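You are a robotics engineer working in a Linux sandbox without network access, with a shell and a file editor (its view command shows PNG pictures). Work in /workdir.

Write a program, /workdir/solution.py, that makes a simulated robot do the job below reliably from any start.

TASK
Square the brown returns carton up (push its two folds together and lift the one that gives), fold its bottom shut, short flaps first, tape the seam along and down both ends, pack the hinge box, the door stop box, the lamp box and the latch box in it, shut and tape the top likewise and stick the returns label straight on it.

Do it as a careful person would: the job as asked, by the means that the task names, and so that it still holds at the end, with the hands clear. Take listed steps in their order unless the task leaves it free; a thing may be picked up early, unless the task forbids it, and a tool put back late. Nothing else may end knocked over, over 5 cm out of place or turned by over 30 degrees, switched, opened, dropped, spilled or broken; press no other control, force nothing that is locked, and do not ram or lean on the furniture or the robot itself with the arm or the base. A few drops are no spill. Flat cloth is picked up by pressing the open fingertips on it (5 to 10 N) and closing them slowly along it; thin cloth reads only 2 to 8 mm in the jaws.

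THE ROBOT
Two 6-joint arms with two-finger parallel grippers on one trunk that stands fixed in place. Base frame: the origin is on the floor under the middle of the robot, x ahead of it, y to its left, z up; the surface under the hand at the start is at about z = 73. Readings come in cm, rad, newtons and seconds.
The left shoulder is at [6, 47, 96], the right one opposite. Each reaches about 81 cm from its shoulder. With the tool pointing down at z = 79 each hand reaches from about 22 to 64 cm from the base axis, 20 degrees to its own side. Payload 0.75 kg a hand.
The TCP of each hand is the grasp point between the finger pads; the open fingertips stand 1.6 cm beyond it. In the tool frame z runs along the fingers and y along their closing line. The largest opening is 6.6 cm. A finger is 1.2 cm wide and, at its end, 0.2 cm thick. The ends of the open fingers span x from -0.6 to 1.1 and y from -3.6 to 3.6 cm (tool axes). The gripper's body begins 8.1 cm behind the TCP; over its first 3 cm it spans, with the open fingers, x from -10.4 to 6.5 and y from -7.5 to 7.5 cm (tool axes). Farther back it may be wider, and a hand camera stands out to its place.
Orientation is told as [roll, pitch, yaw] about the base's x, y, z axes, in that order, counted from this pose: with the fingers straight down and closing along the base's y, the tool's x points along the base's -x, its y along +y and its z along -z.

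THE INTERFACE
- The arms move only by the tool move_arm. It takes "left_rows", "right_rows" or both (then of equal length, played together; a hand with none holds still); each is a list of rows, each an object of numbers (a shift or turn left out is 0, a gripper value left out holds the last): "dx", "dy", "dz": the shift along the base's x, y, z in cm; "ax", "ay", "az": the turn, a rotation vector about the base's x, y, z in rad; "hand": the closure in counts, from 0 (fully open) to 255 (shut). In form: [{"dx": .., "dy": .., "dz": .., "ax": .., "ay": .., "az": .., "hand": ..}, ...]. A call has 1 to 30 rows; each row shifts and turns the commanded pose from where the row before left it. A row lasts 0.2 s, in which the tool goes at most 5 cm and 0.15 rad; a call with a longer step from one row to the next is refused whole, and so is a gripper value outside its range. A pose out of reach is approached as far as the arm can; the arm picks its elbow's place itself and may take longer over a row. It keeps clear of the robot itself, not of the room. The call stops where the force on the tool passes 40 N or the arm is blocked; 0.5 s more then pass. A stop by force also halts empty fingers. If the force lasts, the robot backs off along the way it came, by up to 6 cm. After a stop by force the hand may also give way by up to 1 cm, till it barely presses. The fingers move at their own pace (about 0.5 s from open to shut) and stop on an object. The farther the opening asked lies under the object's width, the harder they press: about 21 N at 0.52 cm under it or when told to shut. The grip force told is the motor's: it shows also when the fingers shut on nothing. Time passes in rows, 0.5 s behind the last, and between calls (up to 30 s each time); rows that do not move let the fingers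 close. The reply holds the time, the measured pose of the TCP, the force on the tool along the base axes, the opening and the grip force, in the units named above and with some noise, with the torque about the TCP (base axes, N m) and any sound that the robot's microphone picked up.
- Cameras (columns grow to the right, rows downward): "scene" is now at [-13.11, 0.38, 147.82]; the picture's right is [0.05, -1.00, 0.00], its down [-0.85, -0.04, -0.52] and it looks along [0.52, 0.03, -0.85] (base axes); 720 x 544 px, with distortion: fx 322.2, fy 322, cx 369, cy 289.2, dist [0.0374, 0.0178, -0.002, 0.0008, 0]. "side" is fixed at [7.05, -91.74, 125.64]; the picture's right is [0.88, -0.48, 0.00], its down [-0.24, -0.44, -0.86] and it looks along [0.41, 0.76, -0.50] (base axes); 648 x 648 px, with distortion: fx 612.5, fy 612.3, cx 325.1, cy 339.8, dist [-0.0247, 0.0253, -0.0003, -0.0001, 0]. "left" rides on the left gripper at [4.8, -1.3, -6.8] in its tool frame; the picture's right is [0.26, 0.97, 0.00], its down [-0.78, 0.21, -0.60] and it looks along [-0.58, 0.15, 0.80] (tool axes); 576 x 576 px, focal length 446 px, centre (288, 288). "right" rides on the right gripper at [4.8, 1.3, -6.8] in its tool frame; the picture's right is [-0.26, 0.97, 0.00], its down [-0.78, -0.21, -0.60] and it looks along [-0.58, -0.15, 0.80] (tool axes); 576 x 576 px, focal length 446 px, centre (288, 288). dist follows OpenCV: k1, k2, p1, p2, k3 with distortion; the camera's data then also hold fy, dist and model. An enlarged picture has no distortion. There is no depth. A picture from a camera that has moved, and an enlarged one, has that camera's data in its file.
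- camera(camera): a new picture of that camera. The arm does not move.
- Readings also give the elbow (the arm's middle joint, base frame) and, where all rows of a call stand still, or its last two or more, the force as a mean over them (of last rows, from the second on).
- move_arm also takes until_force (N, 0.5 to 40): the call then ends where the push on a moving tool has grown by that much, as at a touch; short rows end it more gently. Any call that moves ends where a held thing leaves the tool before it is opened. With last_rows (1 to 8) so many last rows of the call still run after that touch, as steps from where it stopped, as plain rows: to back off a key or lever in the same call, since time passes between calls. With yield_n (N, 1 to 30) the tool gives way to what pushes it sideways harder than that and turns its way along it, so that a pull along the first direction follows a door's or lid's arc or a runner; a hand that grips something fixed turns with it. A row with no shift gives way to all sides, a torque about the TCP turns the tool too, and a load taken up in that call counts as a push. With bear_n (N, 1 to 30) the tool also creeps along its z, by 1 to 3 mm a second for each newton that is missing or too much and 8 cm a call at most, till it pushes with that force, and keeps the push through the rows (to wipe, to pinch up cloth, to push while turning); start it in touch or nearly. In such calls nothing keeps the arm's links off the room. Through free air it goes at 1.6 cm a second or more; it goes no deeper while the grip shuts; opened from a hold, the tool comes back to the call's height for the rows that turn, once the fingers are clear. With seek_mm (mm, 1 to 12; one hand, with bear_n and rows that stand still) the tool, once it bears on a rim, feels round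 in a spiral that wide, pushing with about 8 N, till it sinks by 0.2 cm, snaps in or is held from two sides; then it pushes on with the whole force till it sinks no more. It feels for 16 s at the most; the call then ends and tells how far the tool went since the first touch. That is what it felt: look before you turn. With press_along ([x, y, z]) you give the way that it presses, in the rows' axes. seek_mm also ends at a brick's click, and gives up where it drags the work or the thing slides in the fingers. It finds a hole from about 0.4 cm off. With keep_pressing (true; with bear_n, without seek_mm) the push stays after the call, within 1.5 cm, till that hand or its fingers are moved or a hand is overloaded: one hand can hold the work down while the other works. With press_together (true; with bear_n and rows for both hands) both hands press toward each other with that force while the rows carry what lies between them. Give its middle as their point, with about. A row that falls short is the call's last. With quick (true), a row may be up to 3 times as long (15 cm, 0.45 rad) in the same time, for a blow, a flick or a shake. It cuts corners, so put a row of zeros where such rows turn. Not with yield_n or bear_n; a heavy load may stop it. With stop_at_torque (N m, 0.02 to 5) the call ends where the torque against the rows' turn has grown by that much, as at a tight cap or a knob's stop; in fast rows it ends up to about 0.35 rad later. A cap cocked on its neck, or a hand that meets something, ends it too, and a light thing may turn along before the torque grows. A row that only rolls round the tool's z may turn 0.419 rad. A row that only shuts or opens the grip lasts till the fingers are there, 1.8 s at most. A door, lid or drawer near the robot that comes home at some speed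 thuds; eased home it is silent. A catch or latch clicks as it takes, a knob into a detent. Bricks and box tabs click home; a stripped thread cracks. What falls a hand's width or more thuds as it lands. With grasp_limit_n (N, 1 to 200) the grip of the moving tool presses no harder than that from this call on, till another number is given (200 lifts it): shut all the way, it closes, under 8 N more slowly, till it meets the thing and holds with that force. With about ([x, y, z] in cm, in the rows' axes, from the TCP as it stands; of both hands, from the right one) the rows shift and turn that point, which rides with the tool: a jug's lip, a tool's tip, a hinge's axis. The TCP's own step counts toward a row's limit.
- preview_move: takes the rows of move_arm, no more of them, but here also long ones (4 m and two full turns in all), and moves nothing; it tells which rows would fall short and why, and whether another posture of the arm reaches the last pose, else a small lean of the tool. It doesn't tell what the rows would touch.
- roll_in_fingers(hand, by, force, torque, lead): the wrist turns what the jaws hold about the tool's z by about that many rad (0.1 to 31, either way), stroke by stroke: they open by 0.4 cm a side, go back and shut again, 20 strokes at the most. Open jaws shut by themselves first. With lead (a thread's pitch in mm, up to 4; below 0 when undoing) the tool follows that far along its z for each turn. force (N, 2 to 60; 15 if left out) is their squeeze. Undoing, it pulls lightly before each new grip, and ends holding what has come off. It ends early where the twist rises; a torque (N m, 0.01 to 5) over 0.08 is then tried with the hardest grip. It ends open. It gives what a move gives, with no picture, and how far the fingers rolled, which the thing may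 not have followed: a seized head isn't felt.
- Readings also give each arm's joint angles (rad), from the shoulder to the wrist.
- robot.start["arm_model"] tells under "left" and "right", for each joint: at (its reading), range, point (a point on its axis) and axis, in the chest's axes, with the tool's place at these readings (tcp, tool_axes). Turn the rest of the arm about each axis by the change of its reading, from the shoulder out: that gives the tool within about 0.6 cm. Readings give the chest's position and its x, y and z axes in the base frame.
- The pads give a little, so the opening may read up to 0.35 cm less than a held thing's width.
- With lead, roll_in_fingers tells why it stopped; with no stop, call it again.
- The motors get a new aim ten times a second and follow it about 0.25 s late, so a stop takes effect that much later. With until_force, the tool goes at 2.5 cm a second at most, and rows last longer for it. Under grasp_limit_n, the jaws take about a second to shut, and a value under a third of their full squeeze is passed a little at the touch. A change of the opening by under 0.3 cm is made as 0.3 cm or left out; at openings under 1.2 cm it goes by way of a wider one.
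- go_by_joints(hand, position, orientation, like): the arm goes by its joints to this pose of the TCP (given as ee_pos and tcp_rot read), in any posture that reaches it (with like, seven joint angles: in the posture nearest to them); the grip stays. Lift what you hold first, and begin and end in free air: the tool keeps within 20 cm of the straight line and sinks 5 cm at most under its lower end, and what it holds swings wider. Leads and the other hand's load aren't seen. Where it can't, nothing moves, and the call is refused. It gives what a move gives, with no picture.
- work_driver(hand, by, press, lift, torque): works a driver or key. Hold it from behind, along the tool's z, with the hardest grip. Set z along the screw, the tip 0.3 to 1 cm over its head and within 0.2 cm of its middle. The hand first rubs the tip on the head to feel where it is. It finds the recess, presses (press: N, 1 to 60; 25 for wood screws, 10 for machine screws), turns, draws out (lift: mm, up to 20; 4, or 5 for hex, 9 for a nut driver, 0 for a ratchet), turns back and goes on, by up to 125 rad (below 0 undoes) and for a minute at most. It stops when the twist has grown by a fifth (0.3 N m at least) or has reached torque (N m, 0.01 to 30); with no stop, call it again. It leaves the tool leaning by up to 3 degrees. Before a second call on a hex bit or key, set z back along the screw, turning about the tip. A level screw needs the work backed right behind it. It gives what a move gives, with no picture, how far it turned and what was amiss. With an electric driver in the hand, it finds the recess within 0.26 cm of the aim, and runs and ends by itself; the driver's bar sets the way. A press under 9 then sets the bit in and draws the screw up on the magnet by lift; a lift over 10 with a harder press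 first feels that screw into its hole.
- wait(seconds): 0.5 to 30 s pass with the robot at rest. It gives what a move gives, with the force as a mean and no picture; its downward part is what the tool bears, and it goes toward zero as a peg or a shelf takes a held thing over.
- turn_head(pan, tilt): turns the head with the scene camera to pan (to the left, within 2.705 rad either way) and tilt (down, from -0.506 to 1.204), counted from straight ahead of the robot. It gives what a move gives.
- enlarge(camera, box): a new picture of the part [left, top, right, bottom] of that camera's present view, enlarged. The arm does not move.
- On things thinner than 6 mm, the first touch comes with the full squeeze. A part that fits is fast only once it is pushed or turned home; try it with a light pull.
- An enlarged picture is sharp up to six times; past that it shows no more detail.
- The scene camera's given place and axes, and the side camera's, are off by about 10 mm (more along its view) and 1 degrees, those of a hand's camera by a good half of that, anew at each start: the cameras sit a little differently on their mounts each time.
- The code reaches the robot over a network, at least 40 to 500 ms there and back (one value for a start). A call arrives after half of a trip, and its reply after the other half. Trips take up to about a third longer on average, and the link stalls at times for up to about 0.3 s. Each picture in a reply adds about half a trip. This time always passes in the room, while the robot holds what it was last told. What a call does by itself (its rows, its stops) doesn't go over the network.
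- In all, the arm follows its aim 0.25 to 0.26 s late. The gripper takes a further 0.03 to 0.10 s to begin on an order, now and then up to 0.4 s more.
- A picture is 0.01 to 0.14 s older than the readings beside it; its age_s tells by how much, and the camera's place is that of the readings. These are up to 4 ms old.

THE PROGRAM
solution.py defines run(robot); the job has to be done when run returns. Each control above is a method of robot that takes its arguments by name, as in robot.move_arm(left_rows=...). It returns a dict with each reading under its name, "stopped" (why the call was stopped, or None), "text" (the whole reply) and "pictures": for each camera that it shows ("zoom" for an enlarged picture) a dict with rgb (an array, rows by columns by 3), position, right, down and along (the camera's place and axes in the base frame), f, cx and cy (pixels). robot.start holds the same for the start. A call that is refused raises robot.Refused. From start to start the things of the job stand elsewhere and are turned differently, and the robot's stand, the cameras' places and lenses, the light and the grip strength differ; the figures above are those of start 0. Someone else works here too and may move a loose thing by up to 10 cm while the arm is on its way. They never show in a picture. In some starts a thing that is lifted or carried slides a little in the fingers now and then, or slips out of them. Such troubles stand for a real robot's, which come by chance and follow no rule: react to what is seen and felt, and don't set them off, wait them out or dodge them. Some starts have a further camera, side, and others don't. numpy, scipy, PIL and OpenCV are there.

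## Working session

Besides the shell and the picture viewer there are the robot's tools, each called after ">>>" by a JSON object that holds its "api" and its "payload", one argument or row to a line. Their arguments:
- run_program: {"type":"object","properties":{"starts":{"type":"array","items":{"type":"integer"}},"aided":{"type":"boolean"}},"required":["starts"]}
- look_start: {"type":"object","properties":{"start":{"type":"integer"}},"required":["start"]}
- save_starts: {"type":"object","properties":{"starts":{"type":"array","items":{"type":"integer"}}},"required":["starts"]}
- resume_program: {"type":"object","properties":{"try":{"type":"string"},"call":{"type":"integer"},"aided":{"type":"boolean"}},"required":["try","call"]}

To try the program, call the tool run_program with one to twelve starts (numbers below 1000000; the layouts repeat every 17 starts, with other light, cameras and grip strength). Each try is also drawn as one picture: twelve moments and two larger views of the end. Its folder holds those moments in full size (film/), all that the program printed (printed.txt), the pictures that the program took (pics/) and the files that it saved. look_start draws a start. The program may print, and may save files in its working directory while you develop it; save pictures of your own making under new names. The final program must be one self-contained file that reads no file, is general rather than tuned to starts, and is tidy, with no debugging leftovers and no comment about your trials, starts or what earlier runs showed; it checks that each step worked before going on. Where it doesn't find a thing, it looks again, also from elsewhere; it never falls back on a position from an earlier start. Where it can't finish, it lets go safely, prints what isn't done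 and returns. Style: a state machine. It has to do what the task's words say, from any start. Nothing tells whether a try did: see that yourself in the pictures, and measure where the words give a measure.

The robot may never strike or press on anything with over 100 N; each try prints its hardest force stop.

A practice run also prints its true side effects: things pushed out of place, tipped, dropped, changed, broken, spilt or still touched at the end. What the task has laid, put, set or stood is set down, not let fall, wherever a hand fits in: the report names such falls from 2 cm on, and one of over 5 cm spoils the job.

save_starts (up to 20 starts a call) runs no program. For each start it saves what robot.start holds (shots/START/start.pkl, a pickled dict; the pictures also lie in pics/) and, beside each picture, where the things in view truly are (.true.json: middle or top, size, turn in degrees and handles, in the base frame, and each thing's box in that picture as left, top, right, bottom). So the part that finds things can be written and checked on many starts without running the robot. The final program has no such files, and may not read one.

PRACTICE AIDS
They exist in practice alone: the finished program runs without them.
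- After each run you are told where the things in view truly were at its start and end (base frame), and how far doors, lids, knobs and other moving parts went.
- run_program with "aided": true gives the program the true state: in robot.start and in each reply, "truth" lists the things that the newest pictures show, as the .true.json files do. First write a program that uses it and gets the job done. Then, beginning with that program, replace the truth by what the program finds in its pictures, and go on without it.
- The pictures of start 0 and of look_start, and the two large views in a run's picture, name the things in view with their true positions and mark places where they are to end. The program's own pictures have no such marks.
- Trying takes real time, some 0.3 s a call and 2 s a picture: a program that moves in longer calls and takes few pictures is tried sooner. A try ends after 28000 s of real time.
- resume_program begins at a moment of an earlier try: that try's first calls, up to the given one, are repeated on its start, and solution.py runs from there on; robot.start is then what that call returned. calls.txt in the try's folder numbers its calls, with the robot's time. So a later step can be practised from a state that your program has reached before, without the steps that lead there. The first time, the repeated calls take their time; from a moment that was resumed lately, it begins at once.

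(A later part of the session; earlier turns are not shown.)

```bash
cd /workdir && sed -n 1,330p src/e_job.py
```

```text
# ---------------------------------------------------------------- the job

PARK = {LEFT: Pose(np.array([27, 50, 101.0]), tool(0, 10)), RIGHT: Pose(np.array([27, -54, 101.0]), tool(0, 10))}
FLAT = dict(roll=90, corner=2)
PINCH_X = 45.0
BOTTOM, TURNING, PACKING, TOP, LABELLING = range(5)


class Work:
    """What all steps share: the arms, the eyes, and what is known of the things."""

    def __init__(self, robot):
        self.arms = Arms(robot)
        self.eyes = Eyes(self.arms)
        self.carton = self.gun = self.gun_home = self.tray = self.label = self.label_grasp = None
        self.held = GUN_HELD.inverse()
        self.boxes, self.packed = {}, []
        self.stage, self.overbend = BOTTOM, 129

    @property
    def home(self):
        """Where the carton is worked on: clear of the tape gun, and out of the boxes' way or in both hands' reach."""
        return Carton(38.5, max(-28 if self.stage == PACKING else -22, self.gun_home.at(ROLL)[1] + 20.5), -57)

    def others(self, *without):
        """The blocks of everything on the bench but the carton."""
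        blocks = [box for name, box in self.boxes.items() if name not in without]
        blocks += [standing(self.tray, TRAY)] + [board_block(self.gun_home)] * ("board" not in without)
        blocks += feeder_blocks(self.label)[:1 if "label" in without else 2]
        return blocks + ([] if self.gun is None or "gun" in without else gun_blocks(self.gun))

    def travel(self, hand, poses, *without, gently=False):
        self.arms.travel(hand, poses, self.others(*without) + self.carton.blocks(), gently)

    def park(self, *hands):
        for hand in hands or HANDS:
            if norm(self.arms.pose(hand).p - PARK[hand].p) > 3:
                self.travel(hand, PARK[hand])

    def look(self, **doubts):
        self.carton = self.eyes.carton(self.carton, **doubts)
        return self.carton

    def is_skewed(self, below=85.5):
        return self.stage == BOTTOM and self.carton.corner < below

    def unmoved(self):
        """Makes sure that nobody has moved the carton while the arms were on their way."""
        before = self.carton
        if not self.look(place=5, yaw=10).lies_at(before, 1.0, 5):
            raise Trouble("the carton has been moved")

    def best(self, what, options, room, cost=lambda option: 0, enough=2.0):
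        """The option that leaves the most room, up to enough, for the least cost."""
        worth, choice, gap = -np.inf, None, -np.inf
        for option in sorted(options, key=cost):
            if enough - cost(option) <= worth:
                break
            left = room(option)
            if min(left, enough) - cost(option) > worth:
                worth, choice, gap = min(left, enough) - cost(option), option, left
        if gap < -0.8:
            raise Trouble(f"there is no room to {what}")
        return choice

    def shove(self, goal):
        """Pushes the standing carton toward a place, with the fingertips on one of its walls."""
        arms, now, others = self.arms, self.carton, self.others()

        def fingers(way, side, along, hand, skew, tilt):
            walls = [c.wall(side) for c in way]
            poses = [tip(w.at((along, 1.5, 0.6)), tool(azimuth(-w.R[:, 2]) + skew, tilt)) for w in walls]
            return [poses[0].shifted(3 * walls[0].R[:, 2])] + poses

        def room(option):
            poses, hand = fingers(*option), option[3]
            return min(arms.room(hand, poses, others, 0), arms.room(hand, poses[:1], now.blocks(), 0),
                       gap_between(outline(option[0][-1].blocks()), others))

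        def cost(option):
            end = option[0][-1]
            return 0.5 * np.hypot(end.x - goal.x, end.y - goal.y) + 0.17 * abs(end.yaw - goal.yaw) + abs(option[4]) / 90

        pushes = [(now.pushed(side, along, distance), side, along) for side in range(4)
                  for along in np.linspace(-0.4, 0.4, 9) * SPAN[side] for distance in (2, 4, 6, 8, 10, 12)]
        option = self.best("push the carton", [(*push, *how) for push in pushes for how in
                                               itertools.product(HANDS[::-1], (0, 40, -40), (35, 55))], room, cost, 1.5)
        poses, hand = fingers(*option), option[3]
        arms.grip(hand, 0)
        self.travel(hand, poses)
        self.unmoved()
        arms.glide(**{hand: poses[1:]}, step=1)
        arms.glide(**{hand: poses[-1].back(4)})
        self.carton = option[0][-1]
        self.park(hand)


class Opening(Work):
    """From the flat carton to a square tube that stands with its bottom flaps up."""

    def fold_poses(self, carton):
        """The left fingertips as a stop at the left fold, and the right ones beside the right fold."""
        middle = level(carton.pose.p, BENCH) - 2 * carton.m
        return (tip(middle - 21.4 * carton.e, tool(carton.yaw + 10, 28, 90)),
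                tip(middle + 22.1 * carton.e + 0.2 * Z, tool(carton.yaw + 180, 9, 180)))

    def opening_room(self, carton):
        stop, pusher = self.fold_poses(carton)
        others = self.others("board")
        return min(self.arms.room(LEFT, [stop.shifted(2 * carton.e), stop], others, 0),
                   self.arms.room(RIGHT, [pusher], others), gap_between(outline(carton.blocks()), others))

    def drag_poses(self, carton):
        """Fingertips on the flat carton: the left ones near its left corner, the right ones beyond its middle."""
        middle = level(carton.pose.p, BENCH + 1.0)
        return {LEFT: tip(middle - 16 * carton.e - 9 * carton.m, tool(carton.yaw + 25, 12)),
                RIGHT: tip(middle + 3 * carton.e, tool(carton.yaw + 120, 4))}

    def drag_flat(self):
        """Draws the flat carton to where both hands get at its folds; it takes two hands to turn it."""
        arms, now = self.arms, self.look(place=5, yaw=10)
        start, others = self.drag_poses(now), self.others()

        def room(place):
            left = [start[LEFT], self.drag_poses(place)[LEFT]]
            return min(self.opening_room(place), np.inf if place.yaw == now.yaw else arms.room(LEFT, left, others, 0))

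        places = [now.but(x=x, y=y, yaw=yaw) for x in np.arange(PINCH_X, 35, -2) for y in np.arange(-36, -2, 1.5)
                  for yaw in (now.yaw, -90)[:1 + (abs(now.yaw + 90) > 4)]]
        goal = self.best("open the carton", places, room,
                         lambda c: 0.07 * (PINCH_X - c.x) + 0.02 * abs(c.yaw + 90) + 0.02 * abs(c.y - now.y), 1.8)
        if room(now) > min(room(goal), 1.6) - 0.5 or now.lies_at(goal, 0.7, 3):
            return self.open_up
        end = self.drag_poses(goal)
        if goal.yaw == now.yaw:
            del start[LEFT]
        for hand in start:
            arms.grip(hand, 0)
            self.travel(hand, [start[hand].shifted(5 * Z), start[hand], end[hand]])
        self.unmoved()
        arms.reach(**{hand: pose.shifted(0.8 * Z) for hand, pose in start.items()})
        height = {hand: arms.press(hand, pose, -8 * Z).p[2] for hand, pose in start.items()}
        arms.glide(**{h: Push(Pose(level(end[h].p, height[h]), end[h].R), -9 * Z)
                      for h in start}, step=1, twist=0.04)
        arms.glide(**{hand: arms.pose(hand).shifted(6 * Z) for hand in start})
        self.carton = goal
        self.park()
        return self.drag_flat

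    def open_up(self):
        """Pushes the two folds together and lifts the right one, which gives."""
        arms, carton = self.arms, self.carton
        stop, pusher = self.fold_poses(carton)
        e = carton.e
        arms.grip(LEFT, 0)
        arms.grip(RIGHT, JAW)
        self.travel(LEFT, [stop.shifted(9 * Z), stop, stop.shifted(2 * e)])
        self.travel(RIGHT, [pusher.shifted(9 * Z), pusher, pusher.shifted(-13 * e + 16 * Z)])
        self.unmoved()
        arms.reach(left=stop.shifted(0.8 * Z), right=pusher.shifted(0.8 * Z))
        stop = arms.press(LEFT, stop, -4 * Z)
        pusher = arms.press(RIGHT, pusher, -4 * Z).shifted(0.3 * Z)
        arms.glide(right=pusher.shifted(0.5 * Z))
        arms.reach(right=pusher, tolerance=0.1)
        arms.glide(left=Push(stop, -5 * Z + 4 * e), right=pusher.shifted(-2 * e), step=0.5)
        pusher = arms.press(RIGHT, pusher.shifted(-2 * e), -12 * e, within=4)
        swing = [pusher.shifted(WIDE * ((cos(a) - 1) * e + sin(a) * Z)) for a in range(80)]
        arms.glide(right=[Push(swing[a], -12 * e) for a in (3, 6, 10, 14)], step=0.3)
        arms.glide(right=[Push(swing[a], -12 * e * max(0, 1 - (a - 14) / 24)) for a in range(20, 75, 6)], step=1)
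        arms.glide(right=[swing[a].shifted((74 - a) / 22 * e) for a in range(66, 10, -8)], step=1.5)
        arms.glide(left=stop.shifted(-0.5 * e + 10 * Z), right=swing[18].shifted(3 * e + 9 * Z))
        self.carton = carton.but(corner=15)
        self.park()
        if self.look(place=2, yaw=5, corner=12).corner < 10:
            raise Trouble("the carton has not opened")
        return self.push_out

    def raised_edge(self, carton):
        """The point on the free edge of the far flap that lies abreast of the carton's middle."""
        flap = carton.flap(FAR)
        return flap.at((flap.local(carton.pose.p)[0], FLAP / 2, 0))

    def push_out(self):
        """Pushes the half-open carton away from the platform, so that the hand fits in between."""
        now = self.carton
        goal = now.but(x=PINCH_X, y=now.y + (PINCH_X - now.x) * now.m[1])
        if now.x > PINCH_X - 0.8:
            return self.stand_up
        start, end = (tip(self.raised_edge(c) + 1.5 * c.e - 1.1 * c.m - 1.5 * Z, tool(c.yaw + 90, 0))
                      for c in (now, goal))
        start = start.shifted(-1.2 * now.m)
        self.arms.grip(RIGHT, JAW)
        self.travel(RIGHT, [start.shifted(6 * Z), start, end])
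        self.arms.reach(right=[start, end], step=1, twist=0.04)
        self.arms.glide(right=[end.shifted(-now.m), end.shifted(-now.m + 7 * Z)])
        self.carton = goal
        self.park(RIGHT)
        self.look(place=3, yaw=8, corner=5)
        return self.push_out

    def far_pinch(self, carton, along, tilt):
        """The right hand holding the far flap of the standing carton from above."""
        return Pose(carton.flap(FAR).at((along, 2.9, 0)), tool(carton.yaw + 90, tilt, -90))

    def stand_up(self):
        """Pinches the far flap, lifts the carton by it and stands it on its top flaps."""
        arms, carton = self.arms, self.carton
        edge, m = self.raised_edge(carton), carton.m
        R = tool(carton.yaw + 90, 40, -90)
        under = [tip(edge + ahead * m + up * Z, R, -np.sign(R[2, 1])) for ahead, up in
                 ((-1.2, 6), (-1.2, -1.1), (1.8, -3.3), (2.5, 1.6))]
        hanging = Pose(level(carton.pose.p, 103) - 1.3 * m, tool(carton.yaw + 90, 5, -90))
        rise = [under[-1].toward(hanging, f) for f in np.linspace(0.2, 1, 5)]
        rise = [Pose(level(p.p, under[-1].p[2] + (103 - under[-1].p[2]) * sin(75 * f) / sin(75)), p.R)
                for p, f in zip(rise, np.linspace(0.2, 1, 5))]
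        stood = self.home.but(corner=26, far=-12)
        down = self.far_pinch(stood, carton.wall(FAR).local(edge)[0], -10)
        arms.grip(RIGHT, JAW)
        self.travel(RIGHT, under + rise + [down])
        self.unmoved()
        arms.glide(right=under[1:3], step=1.5)
        arms.glide(right=under[3], step=1)
        if not 0.05 < arms.grip(RIGHT, 0) < 1.5:
            raise Trouble("the far flap is not in the fingers")
        arms.glide(right=rise, step=1.5, twist=0.06)
        arms.glide(right=[down.shifted(3.5 * Z), down], step=1, twist=0.05)
        self.carton = stood
        if abs(self.look(place=3, yaw=10, corner=12, roll=12).roll) > 30:
            raise Trouble("the carton does not stand")
        arms.grip(RIGHT, 2.5)
        arms.reach(right=self.far_pinch(self.look(place=2, yaw=5, corner=6, roll=8, flaps=10), 2, -3), step=1)
        return self.pinch_far_flap

    def wall_push(self, carton, how, gap=0.0):
        """The shut left fingers on the left wall."""
        wall, (skew, tilt, roll) = carton.wall(LEFT_END), how
        R = tool(carton.yaw + (carton.corner - 100) / 2 + skew, tilt, roll)
        return Push(tip(wall.at((-3, 2.8, 0.5 + gap)), R), -3 * wall.R[:, 2] * (gap <= 0))

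    def take_far_flap(self):
        arms, carton = self.arms, self.carton
        pinch = self.far_pinch(carton, 2, 3)
        arms.grip(RIGHT, 4)
        self.travel(RIGHT, [raised(RIGHT, pinch, 5), pinch, self.far_pinch(carton.at_place_of(self.home), 2, 0)])
        self.unmoved()
        arms.reach(right=pinch)
        return self.pinch_far_flap

    def pinch_far_flap(self):
        if self.arms.grip(RIGHT, 0) < 0.05:
            raise Trouble("the far flap is not in the fingers")
        return self.square_up

    def push_left_wall(self, along):
        """Pushes the left wall past square, further each time, while the right hand holds the far flap."""
        arms, now, others = self.arms, self.carton, self.others()
        way = [now.but(corner=a) for a in np.linspace(now.corner, self.overbend, 9)]
        after = now.but(corner=np.clip(self.overbend - 45, now.corner, 90))

        def poses(how):
            return ([self.wall_push(now, how, 5).pose] + [self.wall_push(c, how).pose for c in way]
                    + [self.wall_push(after, how, gap).pose for gap in (1, 5)])

        how = self.best("push the left wall", list(itertools.product((0, -12, 12, -25), (60, 50, 70), (90, -90))),
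                        lambda h: arms.room(LEFT, poses(h), others, 0), lambda h: abs(h[0]) / 40 + abs(h[1] - 60) / 50, 1.2)
        arms.grip(LEFT, 0)
        self.travel(LEFT, poses(how))
        arms.glide(left=self.wall_push(now, how, 1).pose)
        arms.glide([self.wall_push(c, how) for c in way], [self.far_pinch(c, along, -2) for c in way], step=1.2)
        arms.glide(poses(how)[-2:], self.far_pinch(after, along, -2), step=1.2)
        self.carton = after

    def square_up(self):
        """Draws the carton to its place by the far flap, squares it and lets go to see how it stays."""
        arms = self.arms
        along = self.carton.wall(FAR).local(arms.pose(RIGHT).p)[0]
        self.carton = self.carton.but(roll=0, far=-5).at_place_of(self.home)
        arms.glide(right=self.far_pinch(self.carton, along, -2), step=1, twist=0.05)
        skewed = self.is_skewed()
        if skewed:
            self.push_left_wall(along)
        arms.grip(RIGHT, 3)
        arms.wait(2.5)
        carton = self.look(place=3, yaw=8, corner=18 if skewed else 4, flaps=8)
        self.overbend += skewed * np.clip(0.85 * (91 - carton.corner), 0, 15)
        if self.is_skewed() or not carton.lies_at(self.home, 1.5, 4):
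            arms.reach(right=self.far_pinch(carton, 2, -3), step=1)
            return self.pinch_far_flap
        arms.rise(RIGHT, 6)
        self.park()
        return self.pack if self.stage == PACKING else self.fold_short_flaps


class Shutting(Work):
    """Folds the flaps at the upper end; the left hand ends up holding them down."""

    def edge_press(self, hand, angle):
        """A hand's fingers with their lower edges on the free edge of its short flap."""
        flap = self.carton.but(**{hand: angle}).flap(LEFT_END if hand == LEFT else RIGHT_END)
        R = tool(self.carton.yaw, 56) if hand == LEFT else tool(self.carton.yaw + 180, 50)
        return placing((1.16, 0, 0.1), flap.at((0, FLAP / 2, 0)), R)

    def fold_short_flaps(self):
        """Presses each short flap over by its edge, as a push on its face would only slide the carton away."""
        arms, carton = self.arms, self.look(place=5, yaw=10, corner=5, flaps=25)
        if not carton.lies_at(self.home, 2.8, 8) or self.is_skewed(83):
            self.park()
            return self.take_far_flap
        if min(carton.left, carton.right) > 30:
            return self.hold_left_flap
        hand, now = (RIGHT, carton.right) if carton.right <= 30 else (LEFT, carton.left)
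        start = self.edge_press(hand, now)
        way = [a for a in np.linspace(now, 92, 12)[1:] if a < 60 or reaches(hand, self.edge_press(hand, a))]
        arms.grip(hand, JAW)
        self.travel(hand, [start.shifted(4 * Z), start, self.edge_press(hand, way[-1])])
        self.unmoved()
        arms.reach(**{hand: start.shifted(0.8 * Z)})
        lower = arms.press(hand, start, -6 * Z).p - start.p
        arms.glide(**{hand: [Push(self.edge_press(hand, a).shifted(lower), -(6 + a / 35) * Z) for a in way]}, step=0.7)
        arms.glide(**{hand: [self.edge_press(hand, a).shifted(up * Z) for a, up in ((60, 1.5), (40, 2), (25, 5))]})
        self.carton = carton.but(**{hand: 50})
        return self.fold_short_flaps

    def left_finger(self, s, t, z, tilt=60):
        """The open left hand, lying along the carton, with its near fingertip at a point of the lid."""
        return tip(self.carton.lid.at((s, t, z)), tool(self.carton.yaw, tilt), -1)

    def cage(self, angle, t=-10.2, down=0.0, inward=0.0):
```

```bash
cd /workdir && sed -n 330,570p src/e_job.py
```

```text
    def cage(self, angle, t=-10.2, down=0.0, inward=0.0):
        """One left finger on the left flap, and the other one outside the near wall."""
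        carton = self.carton.but(left=angle)
        s, _, z = carton.lid.local(carton.flap(LEFT_END).at((0, 0.4, 0.6)))
        pose = self.left_finger(s, t, z, 54)
        return Push(pose, inward * carton.m - down * Z, pose.at((0, 2, 1.6)))

    def hold_left_flap(self):
        arms, carton = self.arms, self.carton
        first = self.cage(carton.left - 10).pose
        arms.grip(LEFT, JAW)
        self.travel(LEFT, [first.back(7), first, self.cage(95).pose])
        self.unmoved()
        arms.reach(left=first.back(5))
        arms.reach(left=first)
        arms.track(LEFT, [self.cage(carton.left + f * (95 - carton.left), down=2 + 3 * f) for f in (0.3, 0.65, 1)], 0.3)
        self.carton = carton.but(left=95)
        if self.look(place=2, yaw=5, corner=3, flaps=15).left < 83:
            raise Trouble("the left flap is not held down")
        return self.crease_right_flap

    def crease_right_flap(self):
        """Pinches the right flap toward its wall, so that it springs back no further than level."""
        arms, carton = self.arms, self.carton
        above, low, astride = (tip(carton.lid.at((s, 0, z)), tool(carton.yaw + 180, 5, 90))
                               for s, z in ((10.5, 9), (10.5, -2.85), (11.5, -2.85)))
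        arms.grip(RIGHT, JAW)
        self.travel(RIGHT, [raised(RIGHT, above, 0), low])
        arms.reach(right=above.shifted(-3 * Z))
        arms.glide(right=[Push(low, -4 * Z), Push(astride, -2 * Z)], step=1.5)
        for opening in (1.7, 1.1, JAW):
            arms.grip(RIGHT, opening)
        arms.glide(right=astride.shifted(9 * Z), step=3)
        self.carton = carton.but(right=88)
        return self.fold_far_flap

    def right_finger(self, s, t, z, lean=0):
        """The shut right fingers at a point of the lid; they lean so as to reach beyond the far flap."""
        return tip(self.carton.lid.at((s, t, z)), turn(self.carton.e, lean) @ tool(self.carton.yaw + 180, 17))

    def fold_far_flap(self):
        """The right hand pushes the far flap shut while the left one keeps the carton from sliding."""
        arms, carton = self.arms, self.carton
        behind = max(carton.lid.local(carton.flap(FAR).at((0, FLAP / 2, 0)))[1], 8.7) + 2.4
        s = next((s for s in (-4.5, -3, -1.5) if reaches(RIGHT, self.right_finger(s, behind + 1.5, 6.3, 16))), 0)
        arms.grip(RIGHT, 0)
        self.travel(RIGHT, [self.right_finger(s, behind + 1.5, 6.3, 16), self.right_finger(s, 2.4, 0.2)])
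        carton = self.look(place=2, yaw=5, corner=3, flaps=12)
        if carton.right < 82:
            return self.crease_right_flap
        m = carton.m
        arms.bias[LEFT] *= 0.5
        arms.reach(self.cage(97, -9.1, 3), self.right_finger(s, behind, 5.5, 14), step=1)
        way = ((9, 5.5, 1, 0), (7, 5.3, 3, 1), (5, 4.8, 4, 3), (2.8, 3.3, 3, 6), (2.4, 1.5, 1, 7))
        arms.glide([self.cage(97, -9.1, 3, inward) for _, _, inward, _ in way],
                   [Push(self.right_finger(s, t, z, t - 2), -inward * m - down * Z) for t, z, inward, down in way], step=1)
        arms.glide(self.cage(97, -9.1, 2), Push(self.right_finger(s, 2.4, 0.2), -12 * Z), step=1)
        arms.glide(left=[self.cage(92, -10.2), self.cage(60).pose, self.left_finger(-9, -10.4, 6)])
        self.carton = carton.but(far=88, left=88)
        if self.look(place=3, yaw=8, corner=3, flaps=15).far < 75:
            raise Trouble("the far flap has not folded")
        return self.fold_near_flap

    def fold_near_flap(self):
        """The left hand pushes the near flap shut, and ends with a finger on each long flap."""
        arms, m = self.arms, self.carton.m
        s = min(self.carton.lid.local(arms.pose(RIGHT).p)[0] - 5, -6.5)
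        way = ((-8, 5.5, 2, 0), (-6.5, 5.2, 4, 1), (-5, 4.5, 4, 3), (-3.8, 3.4, 2, 5), (-3.3, 2.0, 0, 7))
        arms.reach(left=self.left_finger(s, -10, 5.8))
        arms.track(LEFT, [Push(self.left_finger(s, t, z), inward * m - down * Z) for t, z, inward, down in way], tries=1)
        arms.bias[LEFT] *= 0.5
        arms.glide(left=Push(self.left_finger(s, -3.3, 0.6), -15 * Z), step=1)
        arms.rise(RIGHT, 10)
        self.carton = self.carton.but(near=88, far=88)
        self.park(RIGHT)
        return self.check_long_flaps

    def check_long_flaps(self):
        carton = self.look(place=2, yaw=6, corner=3, flaps=15)
        if min(carton.near, carton.far) < 82:
            raise Trouble("the long flaps are not shut")
        if self.can_tape() and abs(carton.lid.local(self.arms.pose(LEFT).p)[1]) < 1.7:
            return self.fetch_gun
        self.arms.rise(LEFT, 9)
        self.carton = carton.but(near=55, far=55)
        return self.hold_long_flaps

    def hold_long_flaps(self):
        """Presses the half-open long flaps shut with the left hand, once the carton stands where it can be taped."""
        arms, carton = self.arms, self.look(place=5, yaw=10, corner=3, flaps=20)
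        if not self.can_tape():
            self.park()
            self.shove(carton.at_place_of(self.home))
            return self.hold_long_flaps
        above, down = (self.left_finger(-8.5, -3.3, z) for z in (8, 0.6))
        arms.grip(LEFT, JAW)
        self.travel(LEFT, [above, down])
        self.unmoved()
        arms.reach(left=above.toward(down, 0.35))
        arms.glide(left=Push(down, -15 * Z), step=0.8)
        arms.settle(LEFT, tolerance=0.6, free=Z)
        self.carton = carton.but(near=88, far=88)
        return self.check_long_flaps


GUN_GRASP = Pose(np.array([4.8, 0, -0.4]), tool(0, 35, 180))
GUN_HELD = Pose(np.array([4.5, 0, 0.8]), tool(0, 50.5, 180))
GUN_LAID = Pose(np.array([4.6, 0, 0.3]), tool(0, 42, 180))
TAPE_END, TAPE_DROP = LONG / 2 + CARD + ROLLER_RADIUS, 5.8
TAPE_TOP = CARD / 2 + ROLLER_RADIUS
TAPE_WAY = ((TAPE_END + 4, -2, 70), (TAPE_END, -TAPE_DROP, 70), (TAPE_END, 2, 70), (3, 2, 76), (-12, 2, 100),
            (-13, 2, 150), (-TAPE_END, -TAPE_DROP, 150))


class Taping(Work):
    """Tapes the seam with the gun in the right hand, from the right end to the left one."""

    def fetch_gun(self):
        arms = self.arms
        self.gun = self.eyes.gun(self.gun)
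        grasp = self.gun @ GUN_GRASP
        arms.grip(RIGHT, JAW)
        self.travel(RIGHT, [grasp.back(9), grasp, grasp.shifted(24 * Z)])
        if norm(self.eyes.gun(self.gun).p - self.gun.p) > 1:
            raise Trouble("the tape gun has been moved")
        arms.reach(right=grasp.back(3))
        arms.reach(right=grasp)
        if not 1.2 < arms.grip(RIGHT, 0) < 2.6:
            raise Trouble("the tape gun's handle is not in the fingers")
        self.hold_gun(GUN_HELD.inverse())
        arms.glide(right=Push(grasp.shifted(10 * Z), 4 * Z), step=0.6)
        arms.glide(right=Push(grasp.shifted(24 * Z), 4 * Z), step=1.5)
        return self.tape_right_end

    def hold_gun(self, held):
        self.gun, self.held = None, held
        self.arms.load[RIGHT] = np.c_[held.at(GUN_BALLS[:, :3]), GUN_BALLS[:, 3]]

    def check_gun(self):
        """Sees how the gun sits in the fingers."""
        if self.arms.opening(RIGHT) < 1.0:
            raise Trouble("the tape gun has slipped out")
        hand = self.arms.pose(RIGHT)
        self.hold_gun(hand.inverse() @ self.eyes.held_gun(hand @ self.held))

    def can_tape(self):
        """Whether the gun reaches both ends of the carton where it stands, and the left hand its flaps."""
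        ways = {RIGHT: [self.roller(*stop).pose for stop in TAPE_WAY], LEFT: [self.left_finger(-8.5, -3.3, 0.6)]}
        return self.carton.lies_at(self.home, 4.5, 14) and all(self.arms.leeway(h, way) > 0.17 for h, way in ways.items())

    def roller(self, s, z, lean, along=0.0, down=0.0):
        """The roller over a point of the seam, pushing; lean is the gun's slope, 90 with its head straight down."""
        lid = self.carton.lid
        head = -cos(lean) * lid.R[:, 0] - sin(lean) * Z
        gun = placing(ROLLER, lid.at((s, 0, z)), np.stack([head, np.cross(-lid.R[:, 1], head), -lid.R[:, 1]], 1))
        return Push(gun @ self.held.inverse(), along * lid.R[:, 0] - down * Z, gun.at(ROLLER))

    def press_roller(self, s, z, lean, along=0.0, down=0.0):
        """Presses the roller on; gives how far from the given point it meets the carton."""
        push = self.roller(s, z, lean, along, down)
        return (self.arms.press(RIGHT, *push).p - push.pose.p) @ self.carton.lid.R

    def catch_tape(self, end, lean, heights):
        """Rubs the roller on an end wall, further in each time, till tape is heard being drawn; gives that depth."""
        self.arms.heard()
        for depth in (0.4, 0.9, 1.4, 1.9):
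            self.arms.glide(right=[self.roller(end * (TAPE_END - depth), z, lean, -2 * end) for z in heights], step=0.5)
            if "rip" in self.arms.heard():
                return end * (TAPE_END - depth - 0.2)
        raise Trouble("the tape has not caught on the wall")

    def tape_right_end(self):
        """Starts the tape low on the right wall and draws it up, over the edge and along the first part of the seam."""
        arms = self.arms
        self.travel(RIGHT, [self.roller(*stop).pose for stop in TAPE_WAY], gently=True)
        self.look(place=1, yaw=3)
        for gap in (3, 1.5):
            self.check_gun()
            arms.reach(right=self.roller(TAPE_END + gap, -4, 70).pose)
        end = self.catch_tape(1, 70, (-4, -2.5, -4))
        arms.glide(right=self.roller(end, -TAPE_DROP, 70, -2), step=0.6)
        arms.glide(right=[self.roller(end, 0, 70, -2), self.roller(end, TAPE_TOP + 1.2, 70)], step=0.6)
        arms.reach(right=self.roller(11, TAPE_TOP + 1.2, 72).pose, step=0.8)
        top = TAPE_TOP + self.press_roller(11, TAPE_TOP, 72, 0, 5)[2]
        arms.heard()
        arms.glide(right=self.roller(3, top, 76, -1, 5), step=0.8)
        before = self.carton
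        if "rip" not in arms.heard() or not self.look(place=2, yaw=4).lies_at(before, 1.5, 4):
            raise Trouble("the tape has not caught on the top")
        return self.tape_left_end

    def steady(self, other, along=(-6, -8, -4)):
        """Moves the left fingertips onto the far flap, clear of the other arm, and presses the carton down."""
        arms, carton = self.arms, self.carton
        spots = [tip(carton.lid.at((s, 5.8, 0.3)), tool(carton.yaw - skew, tilt, roll))
                 for s in along for skew in (50, 35, 65) for tilt in (55, 65, 45) for roll in (-90, 0, 90)]
        blocks = self.others()
        spot = self.best("steady the carton", spots, lambda p: min(
            arms.room(LEFT, [p.shifted(4 * Z), p], blocks, 0, other), arms.room(LEFT, [p.shifted(Z)], carton.blocks(), 0) + 1))
        arms.rise(LEFT, 5)
        arms.grip(LEFT, 0)
        self.travel(LEFT, [spot.shifted(4 * Z), spot])
        arms.reach(left=spot.shifted(Z))
        arms.press(LEFT, spot, -16 * Z)

    def tape_left_end(self):
        """Draws the tape along the rest of the seam, round the left edge and down the left wall."""
        arms = self.arms
        away = [self.roller(s, z, lean).pose for s, z, lean in
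                ((-TAPE_END - 2, -TAPE_DROP, 148), (-TAPE_END - 2, 3, 140), (-8, 10, 110), (4, 12, 85))]
        self.steady(arms.swept(RIGHT, [self.roller(-11, TAPE_TOP, 100).pose, self.roller(-12, TAPE_TOP, 150).pose] + away))
        self.check_gun()
        top = TAPE_TOP + self.press_roller(3, TAPE_TOP, 76, 0, 5)[2]
        arms.glide(right=[self.roller(s, top, lean, -1, 5) for s, lean in ((-5, 90), (-11.8, 100))], step=0.8)
        arms.glide(right=[self.roller(-12, top + 1, 105).pose, self.roller(-12.5, top + 1.2, 150).pose], twist=0.07)
        self.check_gun()
        arms.reach(right=[self.roller(-TAPE_END - 1, z, 150).pose for z in (top, -0.8)], step=1)
        end = self.catch_tape(-1, 150, (-0.8, -2, -0.8))
        arms.glide(right=self.roller(end, -TAPE_DROP, 150, 2), step=0.6)
        arms.glide(right=away, step=1.5)
        arms.rise(LEFT, 6)
        self.park(LEFT)
        return self.return_gun

    def return_gun(self):
        arms = self.arms
        laid = self.gun_home @ GUN_LAID
        self.travel(RIGHT, [laid.shifted(14 * Z), laid], gently=True)
        self.check_gun()
        off = level(self.gun_home.at(ROLL) - (laid @ self.held).at(ROLL))
        laid = laid.shifted(off)
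        arms.reach(right=Push(laid.shifted(4 * Z), 4 * Z), step=1.5)
        arms.glide(right=laid, step=0.5)
        arms.grip(RIGHT, JAW)
        self.gun, arms.load[RIGHT] = self.gun_home, np.zeros((0, 4))
        arms.glide(right=[laid.back(3), laid.back(9).shifted(5 * Z)])
        self.park(RIGHT)
        self.gun = self.eyes.gun(self.gun)
        self.look(place=3, yaw=8)
        self.stage += 1
        return self.peel_label if self.stage == LABELLING else self.lay_on_side
```

```bash
cd /workdir && cat src/f_job.py src/g_main.py
```

```text
SQUEEZE = Pose(np.array([0, -4.5, -5.3]), np.eye(3))


class Turning(Work):
    """Turns the taped carton over in two quarter turns."""

    def end_hold(self, hand, twist, gap=0.0):
        """A hand's fingertips square on its end wall, in the frame between the two hands."""
        sign, az = (-1, 0) if hand == LEFT else (1, 180)
        return tip(sign * (LONG / 2 + CARD + gap) * X, turn(X, twist) @ tool(az, 84))

    def lying(self, carton):
        return carton.but(x=PINCH_X, roll=-90)

    def quarter_turn(self, carton):
        """The frames between the hands from where the carton stands to where it lies."""
        start, end = carton.lid @ SQUEEZE, self.lying(carton).lid @ SQUEEZE
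        return [start] + [start.toward(end, f).shifted(6 * Z) for f in np.linspace(0, 1, 7)] + [end]

    def best_twist(self, hand, way):
        """The room that a hand has on the way in its best twist, and that twist."""
        blocks, best = self.others(), (-99, 0)
        for twist in (75, 90, 45, 0, -30):
            poses = [way[0] @ self.end_hold(hand, twist, 3)] + [f @ self.end_hold(hand, twist) for f in way]
            best = max(best, (self.arms.room(hand, poses + [poses[-1].back(3)], blocks, 4), twist))
            if best[0] > 1.5:
                break
        return best

    def turning_room(self, carton):
        way = self.quarter_turn(carton)
        rim = way[0].local(outline(carton.blocks()))
        return min(gap_between(np.concatenate([f.at(rim) for f in way]), self.others() + FURNITURE[1:]),
                   *(self.best_twist(hand, way)[0] for hand in HANDS))

    def lay_on_side(self):
        """Both hands take the carton between them and lay it down with its open end toward the robot."""
        arms, carton = self.arms, self.look(place=5, yaw=10)
        places = [carton.but(x=43.5, y=self.home.y + aside, yaw=yaw) for yaw in (-86, -92) for aside in (2, -1, 5)]
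        goal = self.best("turn the carton", places, self.turning_room, enough=1.3)
        if self.turning_room(carton) < min(self.turning_room(goal), 1.3) - 0.7 and not carton.lies_at(goal, 1, 3):
            self.shove(goal)
            return self.lay_on_side
        way = self.quarter_turn(carton)
        twist = {hand: self.best_twist(hand, way)[1] for hand in HANDS}
        for hand in HANDS:
            arms.grip(hand, 4)
            self.travel(hand, [way[0] @ self.end_hold(hand, twist[hand], 3)]
                        + [f @ self.end_hold(hand, twist[hand]) for f in way])
        self.unmoved()
        way = self.quarter_turn(self.carton)
        arms.reach(**{hand: way[0] @ self.end_hold(hand, twist[hand], 0.8) for hand in HANDS})
        arms.carry_between([way[0]] * 9, 7)
        if abs(norm(arms.pose(LEFT).p - arms.pose(RIGHT).p) - LONG - 2 * CARD - 3.2) > 1.8:
            raise Trouble("the carton is not between the hands")
        arms.carry_between(way[:1] + between(way[0], way[1:-1], 0.8, 0.09), 7)
        self.carton, self.stage = self.lying(self.carton).turned_over(), PACKING
        down = Pose(level(arms.middle(), way[-1].p[2] - 0.7), way[-1].R)
        arms.carry_between([Pose(arms.middle(), down.R).toward(down, f) for f in np.linspace(0, 1, 12)], 7)
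        arms.glide(**{hand: arms.pose(hand).back(4) for hand in HANDS})
        self.park()
        return self.set_upright

    def lift_by_flap(self, carton, skew, roll):
        """The right hand's way from before the upper flap of the lying carton to where it has stood the carton up."""
        def edge(c):
            return Pose(c.flap(FAR).at((0, FLAP / 2, 0)), c.pose.R)

        start, end = edge(carton), edge(carton.but(roll=0, far=0).at_place_of(self.home))
        pinch = tip(start.p + 2.6 * carton.m, tool(carton.yaw + 90 + skew, 90, roll))
        held = start.inverse() @ pinch.turned(carton.e, -15, pinch.p)
        hang = [start.toward(end, f).shifted((2 + 3.5 * sin(180 * f)) * Z) @ held for f in np.linspace(0.15, 1, 7)]
        return [(start @ held).back(5), start @ held] + hang + [end @ held]

    def best_lift(self, carton):
        blocks, best = self.others(), (-99, None)
        for skew, roll in itertools.product((-15, -30, 0, -45), (-90, 90)):
            way = self.lift_by_flap(carton, skew, roll)
            best = max(best, (self.arms.room(RIGHT, way, blocks, 4) - 1, way), key=lambda b: b[0])
            if best[0] > 1.5:
                break
        return best

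    def set_upright(self):
        """Pinches the upper flap, lets the carton hang by it and sets it down with its open end up."""
        arms, carton = self.arms, self.look(place=5, yaw=10, roll=15, flaps=10)
        if abs(carton.roll - 90) > 20:
            raise Trouble("the carton does not lie on its side")
        room, way = self.best_lift(carton)
        if room < -1.8:
            raise Trouble("there is no room to stand the carton up")
        arms.grip(RIGHT, 4)
        self.travel(RIGHT, way)
        self.unmoved()
        arms.reach(right=way[1])
        if arms.grip(RIGHT, 0) < 0.05:
            raise Trouble("the upper flap is not in the fingers")
        arms.glide(right=way[2:-1], step=1.5, twist=0.07)
        arms.reach(right=way[-1], step=0.7)
        self.carton = carton.but(roll=0).at_place_of(self.home)
        arms.grip(RIGHT, 4)
        arms.rise(RIGHT, 6)
        self.park(RIGHT)
        if abs(self.look(place=4, yaw=10, roll=10, flaps=15).roll) > 10:
            raise Trouble("the carton does not stand upright")
        return self.pack


SLOTS = ((-6.2, 1, 28), (-6.4, -1, 28), (0.5, 1, 5), (0.7, -1, 5))
SLOT_ROLL, BOX_GRIP = 16, 10


class Packing(Work):
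    """Packs the boxes with the right hand; the left one brings them within its reach."""

    @property
    def due(self):
        return next(name for name in BOXES if name not in self.packed)

    def box_grasp(self, box, flip, tilt, along=0.0):
        foot = box.pose.p[2] - box.half[2]
        up = max(2.4 if foot < BENCH + 0.2 else 2.9, 2 * box.half[2] - 1.8)
        return Pose(level(box.pose.at(along * X), foot + up), tool(azimuth(box.pose.R[:, 0]) + flip, tilt))

    def grasp_room(self, hand, grasp):
        blocks = self.others(self.due) + self.carton.blocks()
        return self.arms.room(hand, [grasp.shifted(8 * Z), grasp], blocks, self.box_opening())

    def box_opening(self):
        return min(2 * self.boxes[self.due].half[1] + 1.8, JAW)

    def right_grasp(self, box):
        """The room for the right hand's better grasp of a box, and that grasp."""
        grasps = [self.box_grasp(box, flip, SLOTS[len(self.packed)][2]) for flip in (0, 180)]
        return max(((self.grasp_room(RIGHT, grasp), grasp) for grasp in grasps), key=lambda b: b[0])

    def pack(self):
        if len(self.packed) == len(BOXES):
            self.park()
            self.stage = TOP
            return self.fold_short_flaps
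        if not self.look(place=3, yaw=8, flaps=8).lies_at(self.home, 3.5, 10):
            return self.take_far_flap
        box = self.boxes[self.due] = self.eyes.box(self.due, self.boxes[self.due])
        return self.stow if self.right_grasp(box)[0] > 0.5 else self.hand_over

    def pick_box(self, hand, grasp):
        arms, name = self.arms, self.due
        box = self.boxes[name]
        arms.grip(hand, self.box_opening())
        self.travel(hand, [grasp.shifted(8 * Z), grasp])
        if norm(self.eyes.box(name, box).pose.p - box.pose.p) > 0.8:
            raise Trouble(f"the {name} has been moved")
        arms.reach(**{hand: grasp.shifted(3.5 * Z)})
        arms.reach(**{hand: grasp}, step=1)
        if abs(arms.grip(hand, 0, BOX_GRIP) - 2 * box.half[1] + 0.15) > 0.5:
            raise Trouble(f"the {name} is not in the fingers")
        arms.load[hand] = np.array([[*grasp.local(box.pose.p), 3.5]])
        arms.glide(**{hand: grasp.shifted(8 * Z)}, step=1.5)

    def put_box(self, hand, pose, gap):
        arms = self.arms
        if arms.opening(hand) < 2 * self.boxes[self.due].half[1] - 0.7:
            raise Trouble(f"the {self.due} has slipped out")
        arms.reach(**{hand: pose.shifted(Z)}, step=1.2)
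        arms.glide(**{hand: Push(pose, -2 * Z)}, step=0.4)
        arms.grip(hand, arms.opening(hand) + gap)
        arms.load[hand] = np.zeros((0, 4))

    def hand_over(self):
        """Sets the box down between the tray and the carton, where the right hand can take it as it needs to."""
        arms, name = self.arms, self.due
        box = self.boxes[name]

        def leant(lean, *how):
            grasp = self.box_grasp(box, *how)
            return grasp.turned(box.pose.R[:, 0], lean, grasp.p)

        hand, lean, *how = self.best(
            f"take the {name}", list(itertools.product(HANDS, (0, 9, -9), (0, 180), (22, 10, 0, 36), (0, 1, -1))),
            lambda o: self.grasp_room(o[0], leant(*o[1:])), lambda o: abs(o[1]) / 20 + abs(o[4]) / 4 + abs(o[3] - 22) / 100, 0.8)
        held, blocks = box.pose.inverse() @ leant(0, *how), self.others(name) + self.carton.blocks()
        spots = [block((x, y, BENCH + box.half[2]), 2 * box.half, az - how[0] + (0 if hand == LEFT else 180))
                 for x in np.arange(32, 48, 2.5) for y in np.arange(-9, 12, 2.5) for az in (-60, -85, -110)]
        spot = self.best(f"set the {name} down", [s for s in spots if gap_between(outline([s]), blocks) > 1.5],
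                         lambda s: min(self.grasp_room(hand, s.pose @ held), self.right_grasp(s)[0]),
                         lambda s: 0.03 * norm(s.pose.p[:2] - (34, 0)), 1.5)
        put = spot.pose @ held
        self.pick_box(hand, leant(lean, *how))
        self.travel(hand, [put.shifted(7 * Z), put], name, gently=True)
        self.put_box(hand, put, 2)
        self.boxes[name] = spot
        arms.glide(**{hand: put.shifted(8 * Z)})
        self.park(hand)
        return self.pack

    def way_in(self, box, grasp):
        """The right hand's way down between the flaps: it leans, so that its body stays in the middle."""
        carton, (along, side, tilt) = self.carton, SLOTS[len(self.packed)]
        R = turn(carton.e, side * SLOT_ROLL) @ tool(carton.yaw + 180, tilt)
        up = grasp.p[2] - box.pose.p[2] + box.half[2]
        height = BENCH + 2 * CARD + up * cos(SLOT_ROLL) + box.half[1] * sin(SLOT_ROLL)
        seat = Pose(level(carton.pose.p + along * carton.e + 9.4 * (R[:, 2] @ carton.m) * carton.m, height), R)
        edges = np.array([carton.flap(f).at((0, FLAP / 2, 0)) for f in (NEAR, FAR)]).mean(0)
        off = (edges - carton.pose.p) @ carton.m
        low, high = np.sort([seat.at((3, y, -8.1))[2] for y in (-7.5, 7.5)])
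        steps = ((0, BENCH + 22 + up - height), (0.8, edges[2] + 1.2 - low), (0.8, edges[2] - 1.3 - low),
                 (-0.8, edges[2] + 1 - high), (-0.8, edges[2] - 1.3 - high))
        return [seat.shifted((off + side * aside) * carton.m + rise * Z) for aside, rise in steps] + [seat]

    def stow(self):
        arms, name = self.arms, self.due
        box = self.boxes[name]
        grasp = self.right_grasp(box)[1]
        self.pick_box(RIGHT, grasp)
        self.travel(RIGHT, self.way_in(box, grasp), name, gently=True)
        self.look(place=3, yaw=8, flaps=6)
        way = self.way_in(box, grasp)
        arms.reach(right=way[0])
        arms.glide(right=way[1:-1], step=1.2)
        self.put_box(RIGHT, way[-1], 1.3)
        arms.glide(right=way[-2::-1], step=1.5)
        self.packed.append(name)
        del self.boxes[name]
        return self.pack


LABEL_ACROSS, LABEL_BITE = -4.3, 1.5
FACE = CARD / 2 + 0.1


class Labelling(Work):
    """Peels the label with the left hand, lays it on the near top flap and presses it on."""

    def label_poses(self, skew, roll):
        """The left hand pinching the label's free edge on the feeder, and holding it over its place."""
        R = tool(0, 58, roll) @ turn(Y, skew)
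        bite = (LABEL_BITE - LABEL[0] / 2) * X
        return self.label @ tip(bite, R), self.carton.lid @ tip(bite + (-0.3, LABEL_ACROSS, FACE + 1.2), R)

    def label_room(self, option):
        pinch, lay = self.label_poses(*option)
        blocks = self.others("label")
        return min(self.arms.room(LEFT, [pinch.back(4), pinch.back(2), pinch.shifted(12 * Z)], blocks + self.carton.blocks(), 3),
                   self.arms.room(LEFT, [lay.shifted(10 * Z), lay, lay.shifted(-5 * self.carton.e)], blocks, 0))

    def peel_label(self):
        arms = self.arms
        self.label = self.eyes.label(self.label)
        self.label_grasp = self.best("take the label", list(itertools.product((0, 15, -15, 30, -30), (90, -90))),
                                     self.label_room, lambda option: abs(option[0]) / 60, 1)
        pinch, _ = self.label_poses(*self.label_grasp)
        before = pinch.shifted(-4 * self.label.R[:, 0] + 1.5 * Z)
        arms.grip(LEFT, 3)
        self.travel(LEFT, [before, pinch, pinch.shifted(12 * Z)])
        arms.reach(left=pinch.shifted(-2.5 * self.label.R[:, 0]))
        arms.reach(left=pinch, step=0.7)
        arms.grip(LEFT, 0)
        arms.glide(left=pinch.shifted(12 * Z), step=0.5)
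        arms.load[LEFT] = np.array([[0, 0, 5, 4.5], [0, 0, 9, 4.5]])
        return self.lay_label

    def dab(self, s, t, z=0.0):
        return tip(self.carton.lid.at((s, LABEL_ACROSS + t, FACE + z)), tool(self.carton.yaw + 180, 8))

    def lay_label(self):
        """The right hand pins the label's far end down before the left one lets go of the near end."""
        arms = self.arms
        lay = self.label_poses(*self.label_grasp)[1]
        self.travel(LEFT, [lay.shifted(11 * Z), lay], "label", gently=True)
        e = self.look(place=3, yaw=8).e
        lay = self.label_poses(*self.label_grasp)[1]
        arms.reach(left=lay.shifted(9 * Z))
        arms.reach(left=lay, step=0.7)
        arms.load[LEFT] = np.zeros((0, 4))
        arms.grip(RIGHT, 0)
        self.travel(RIGHT, [self.dab(4, 0, 6), self.dab(4, 0)], "label")
        arms.reach(right=self.dab(4, 0, 1))
        arms.press(RIGHT, self.dab(4, 0), -7 * Z)
        arms.grip(LEFT, 1.7)
        arms.glide(left=lay.shifted(-5 * e + 0.5 * Z), step=0.5)
        arms.glide(left=lay.shifted(-10 * e + 8 * Z))
        arms.glide(right=self.dab(4, 0, 2))
        self.park(LEFT)
        return self.press_label

    def press_label(self):
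        """Dabs the label on: along its middle first, and then along both edges."""
        arms = self.arms
        for opening, stations in ((0, (2, 0, -2, -4.5)), (5.2, (-4.5, -2.2, 0, 2.2, 4.5))):
            arms.grip(RIGHT, opening)
            for s in stations:
                arms.glide(right=[self.dab(s, 0, 1.5), self.dab(s, 0, 0.5)], step=1.5)
                arms.press(RIGHT, self.dab(s, 0), -6 * Z)
                arms.glide(right=self.dab(s, 0, 1.5))
        arms.rise(RIGHT, 6)
        self.park()
        self.look(place=2, yaw=5)
        return None


class Job(Opening, Shutting, Taping, Turning, Packing, Labelling):
    """The state machine: each state does one step, checks it and names the next state."""

    def survey(self):
        for hand in HANDS:
            self.arms.travel(hand, PARK[hand], [block((45, 0, 80), (40, 160, 14))])
        self.carton = self.eyes.find_flat_carton()
        self.gun = self.gun_home = self.eyes.gun()
        self.tray, self.label = self.eyes.tray(), self.eyes.label()
        self.boxes = {name: self.eyes.box(name) for name in BOXES}
        return self.drag_flat
```

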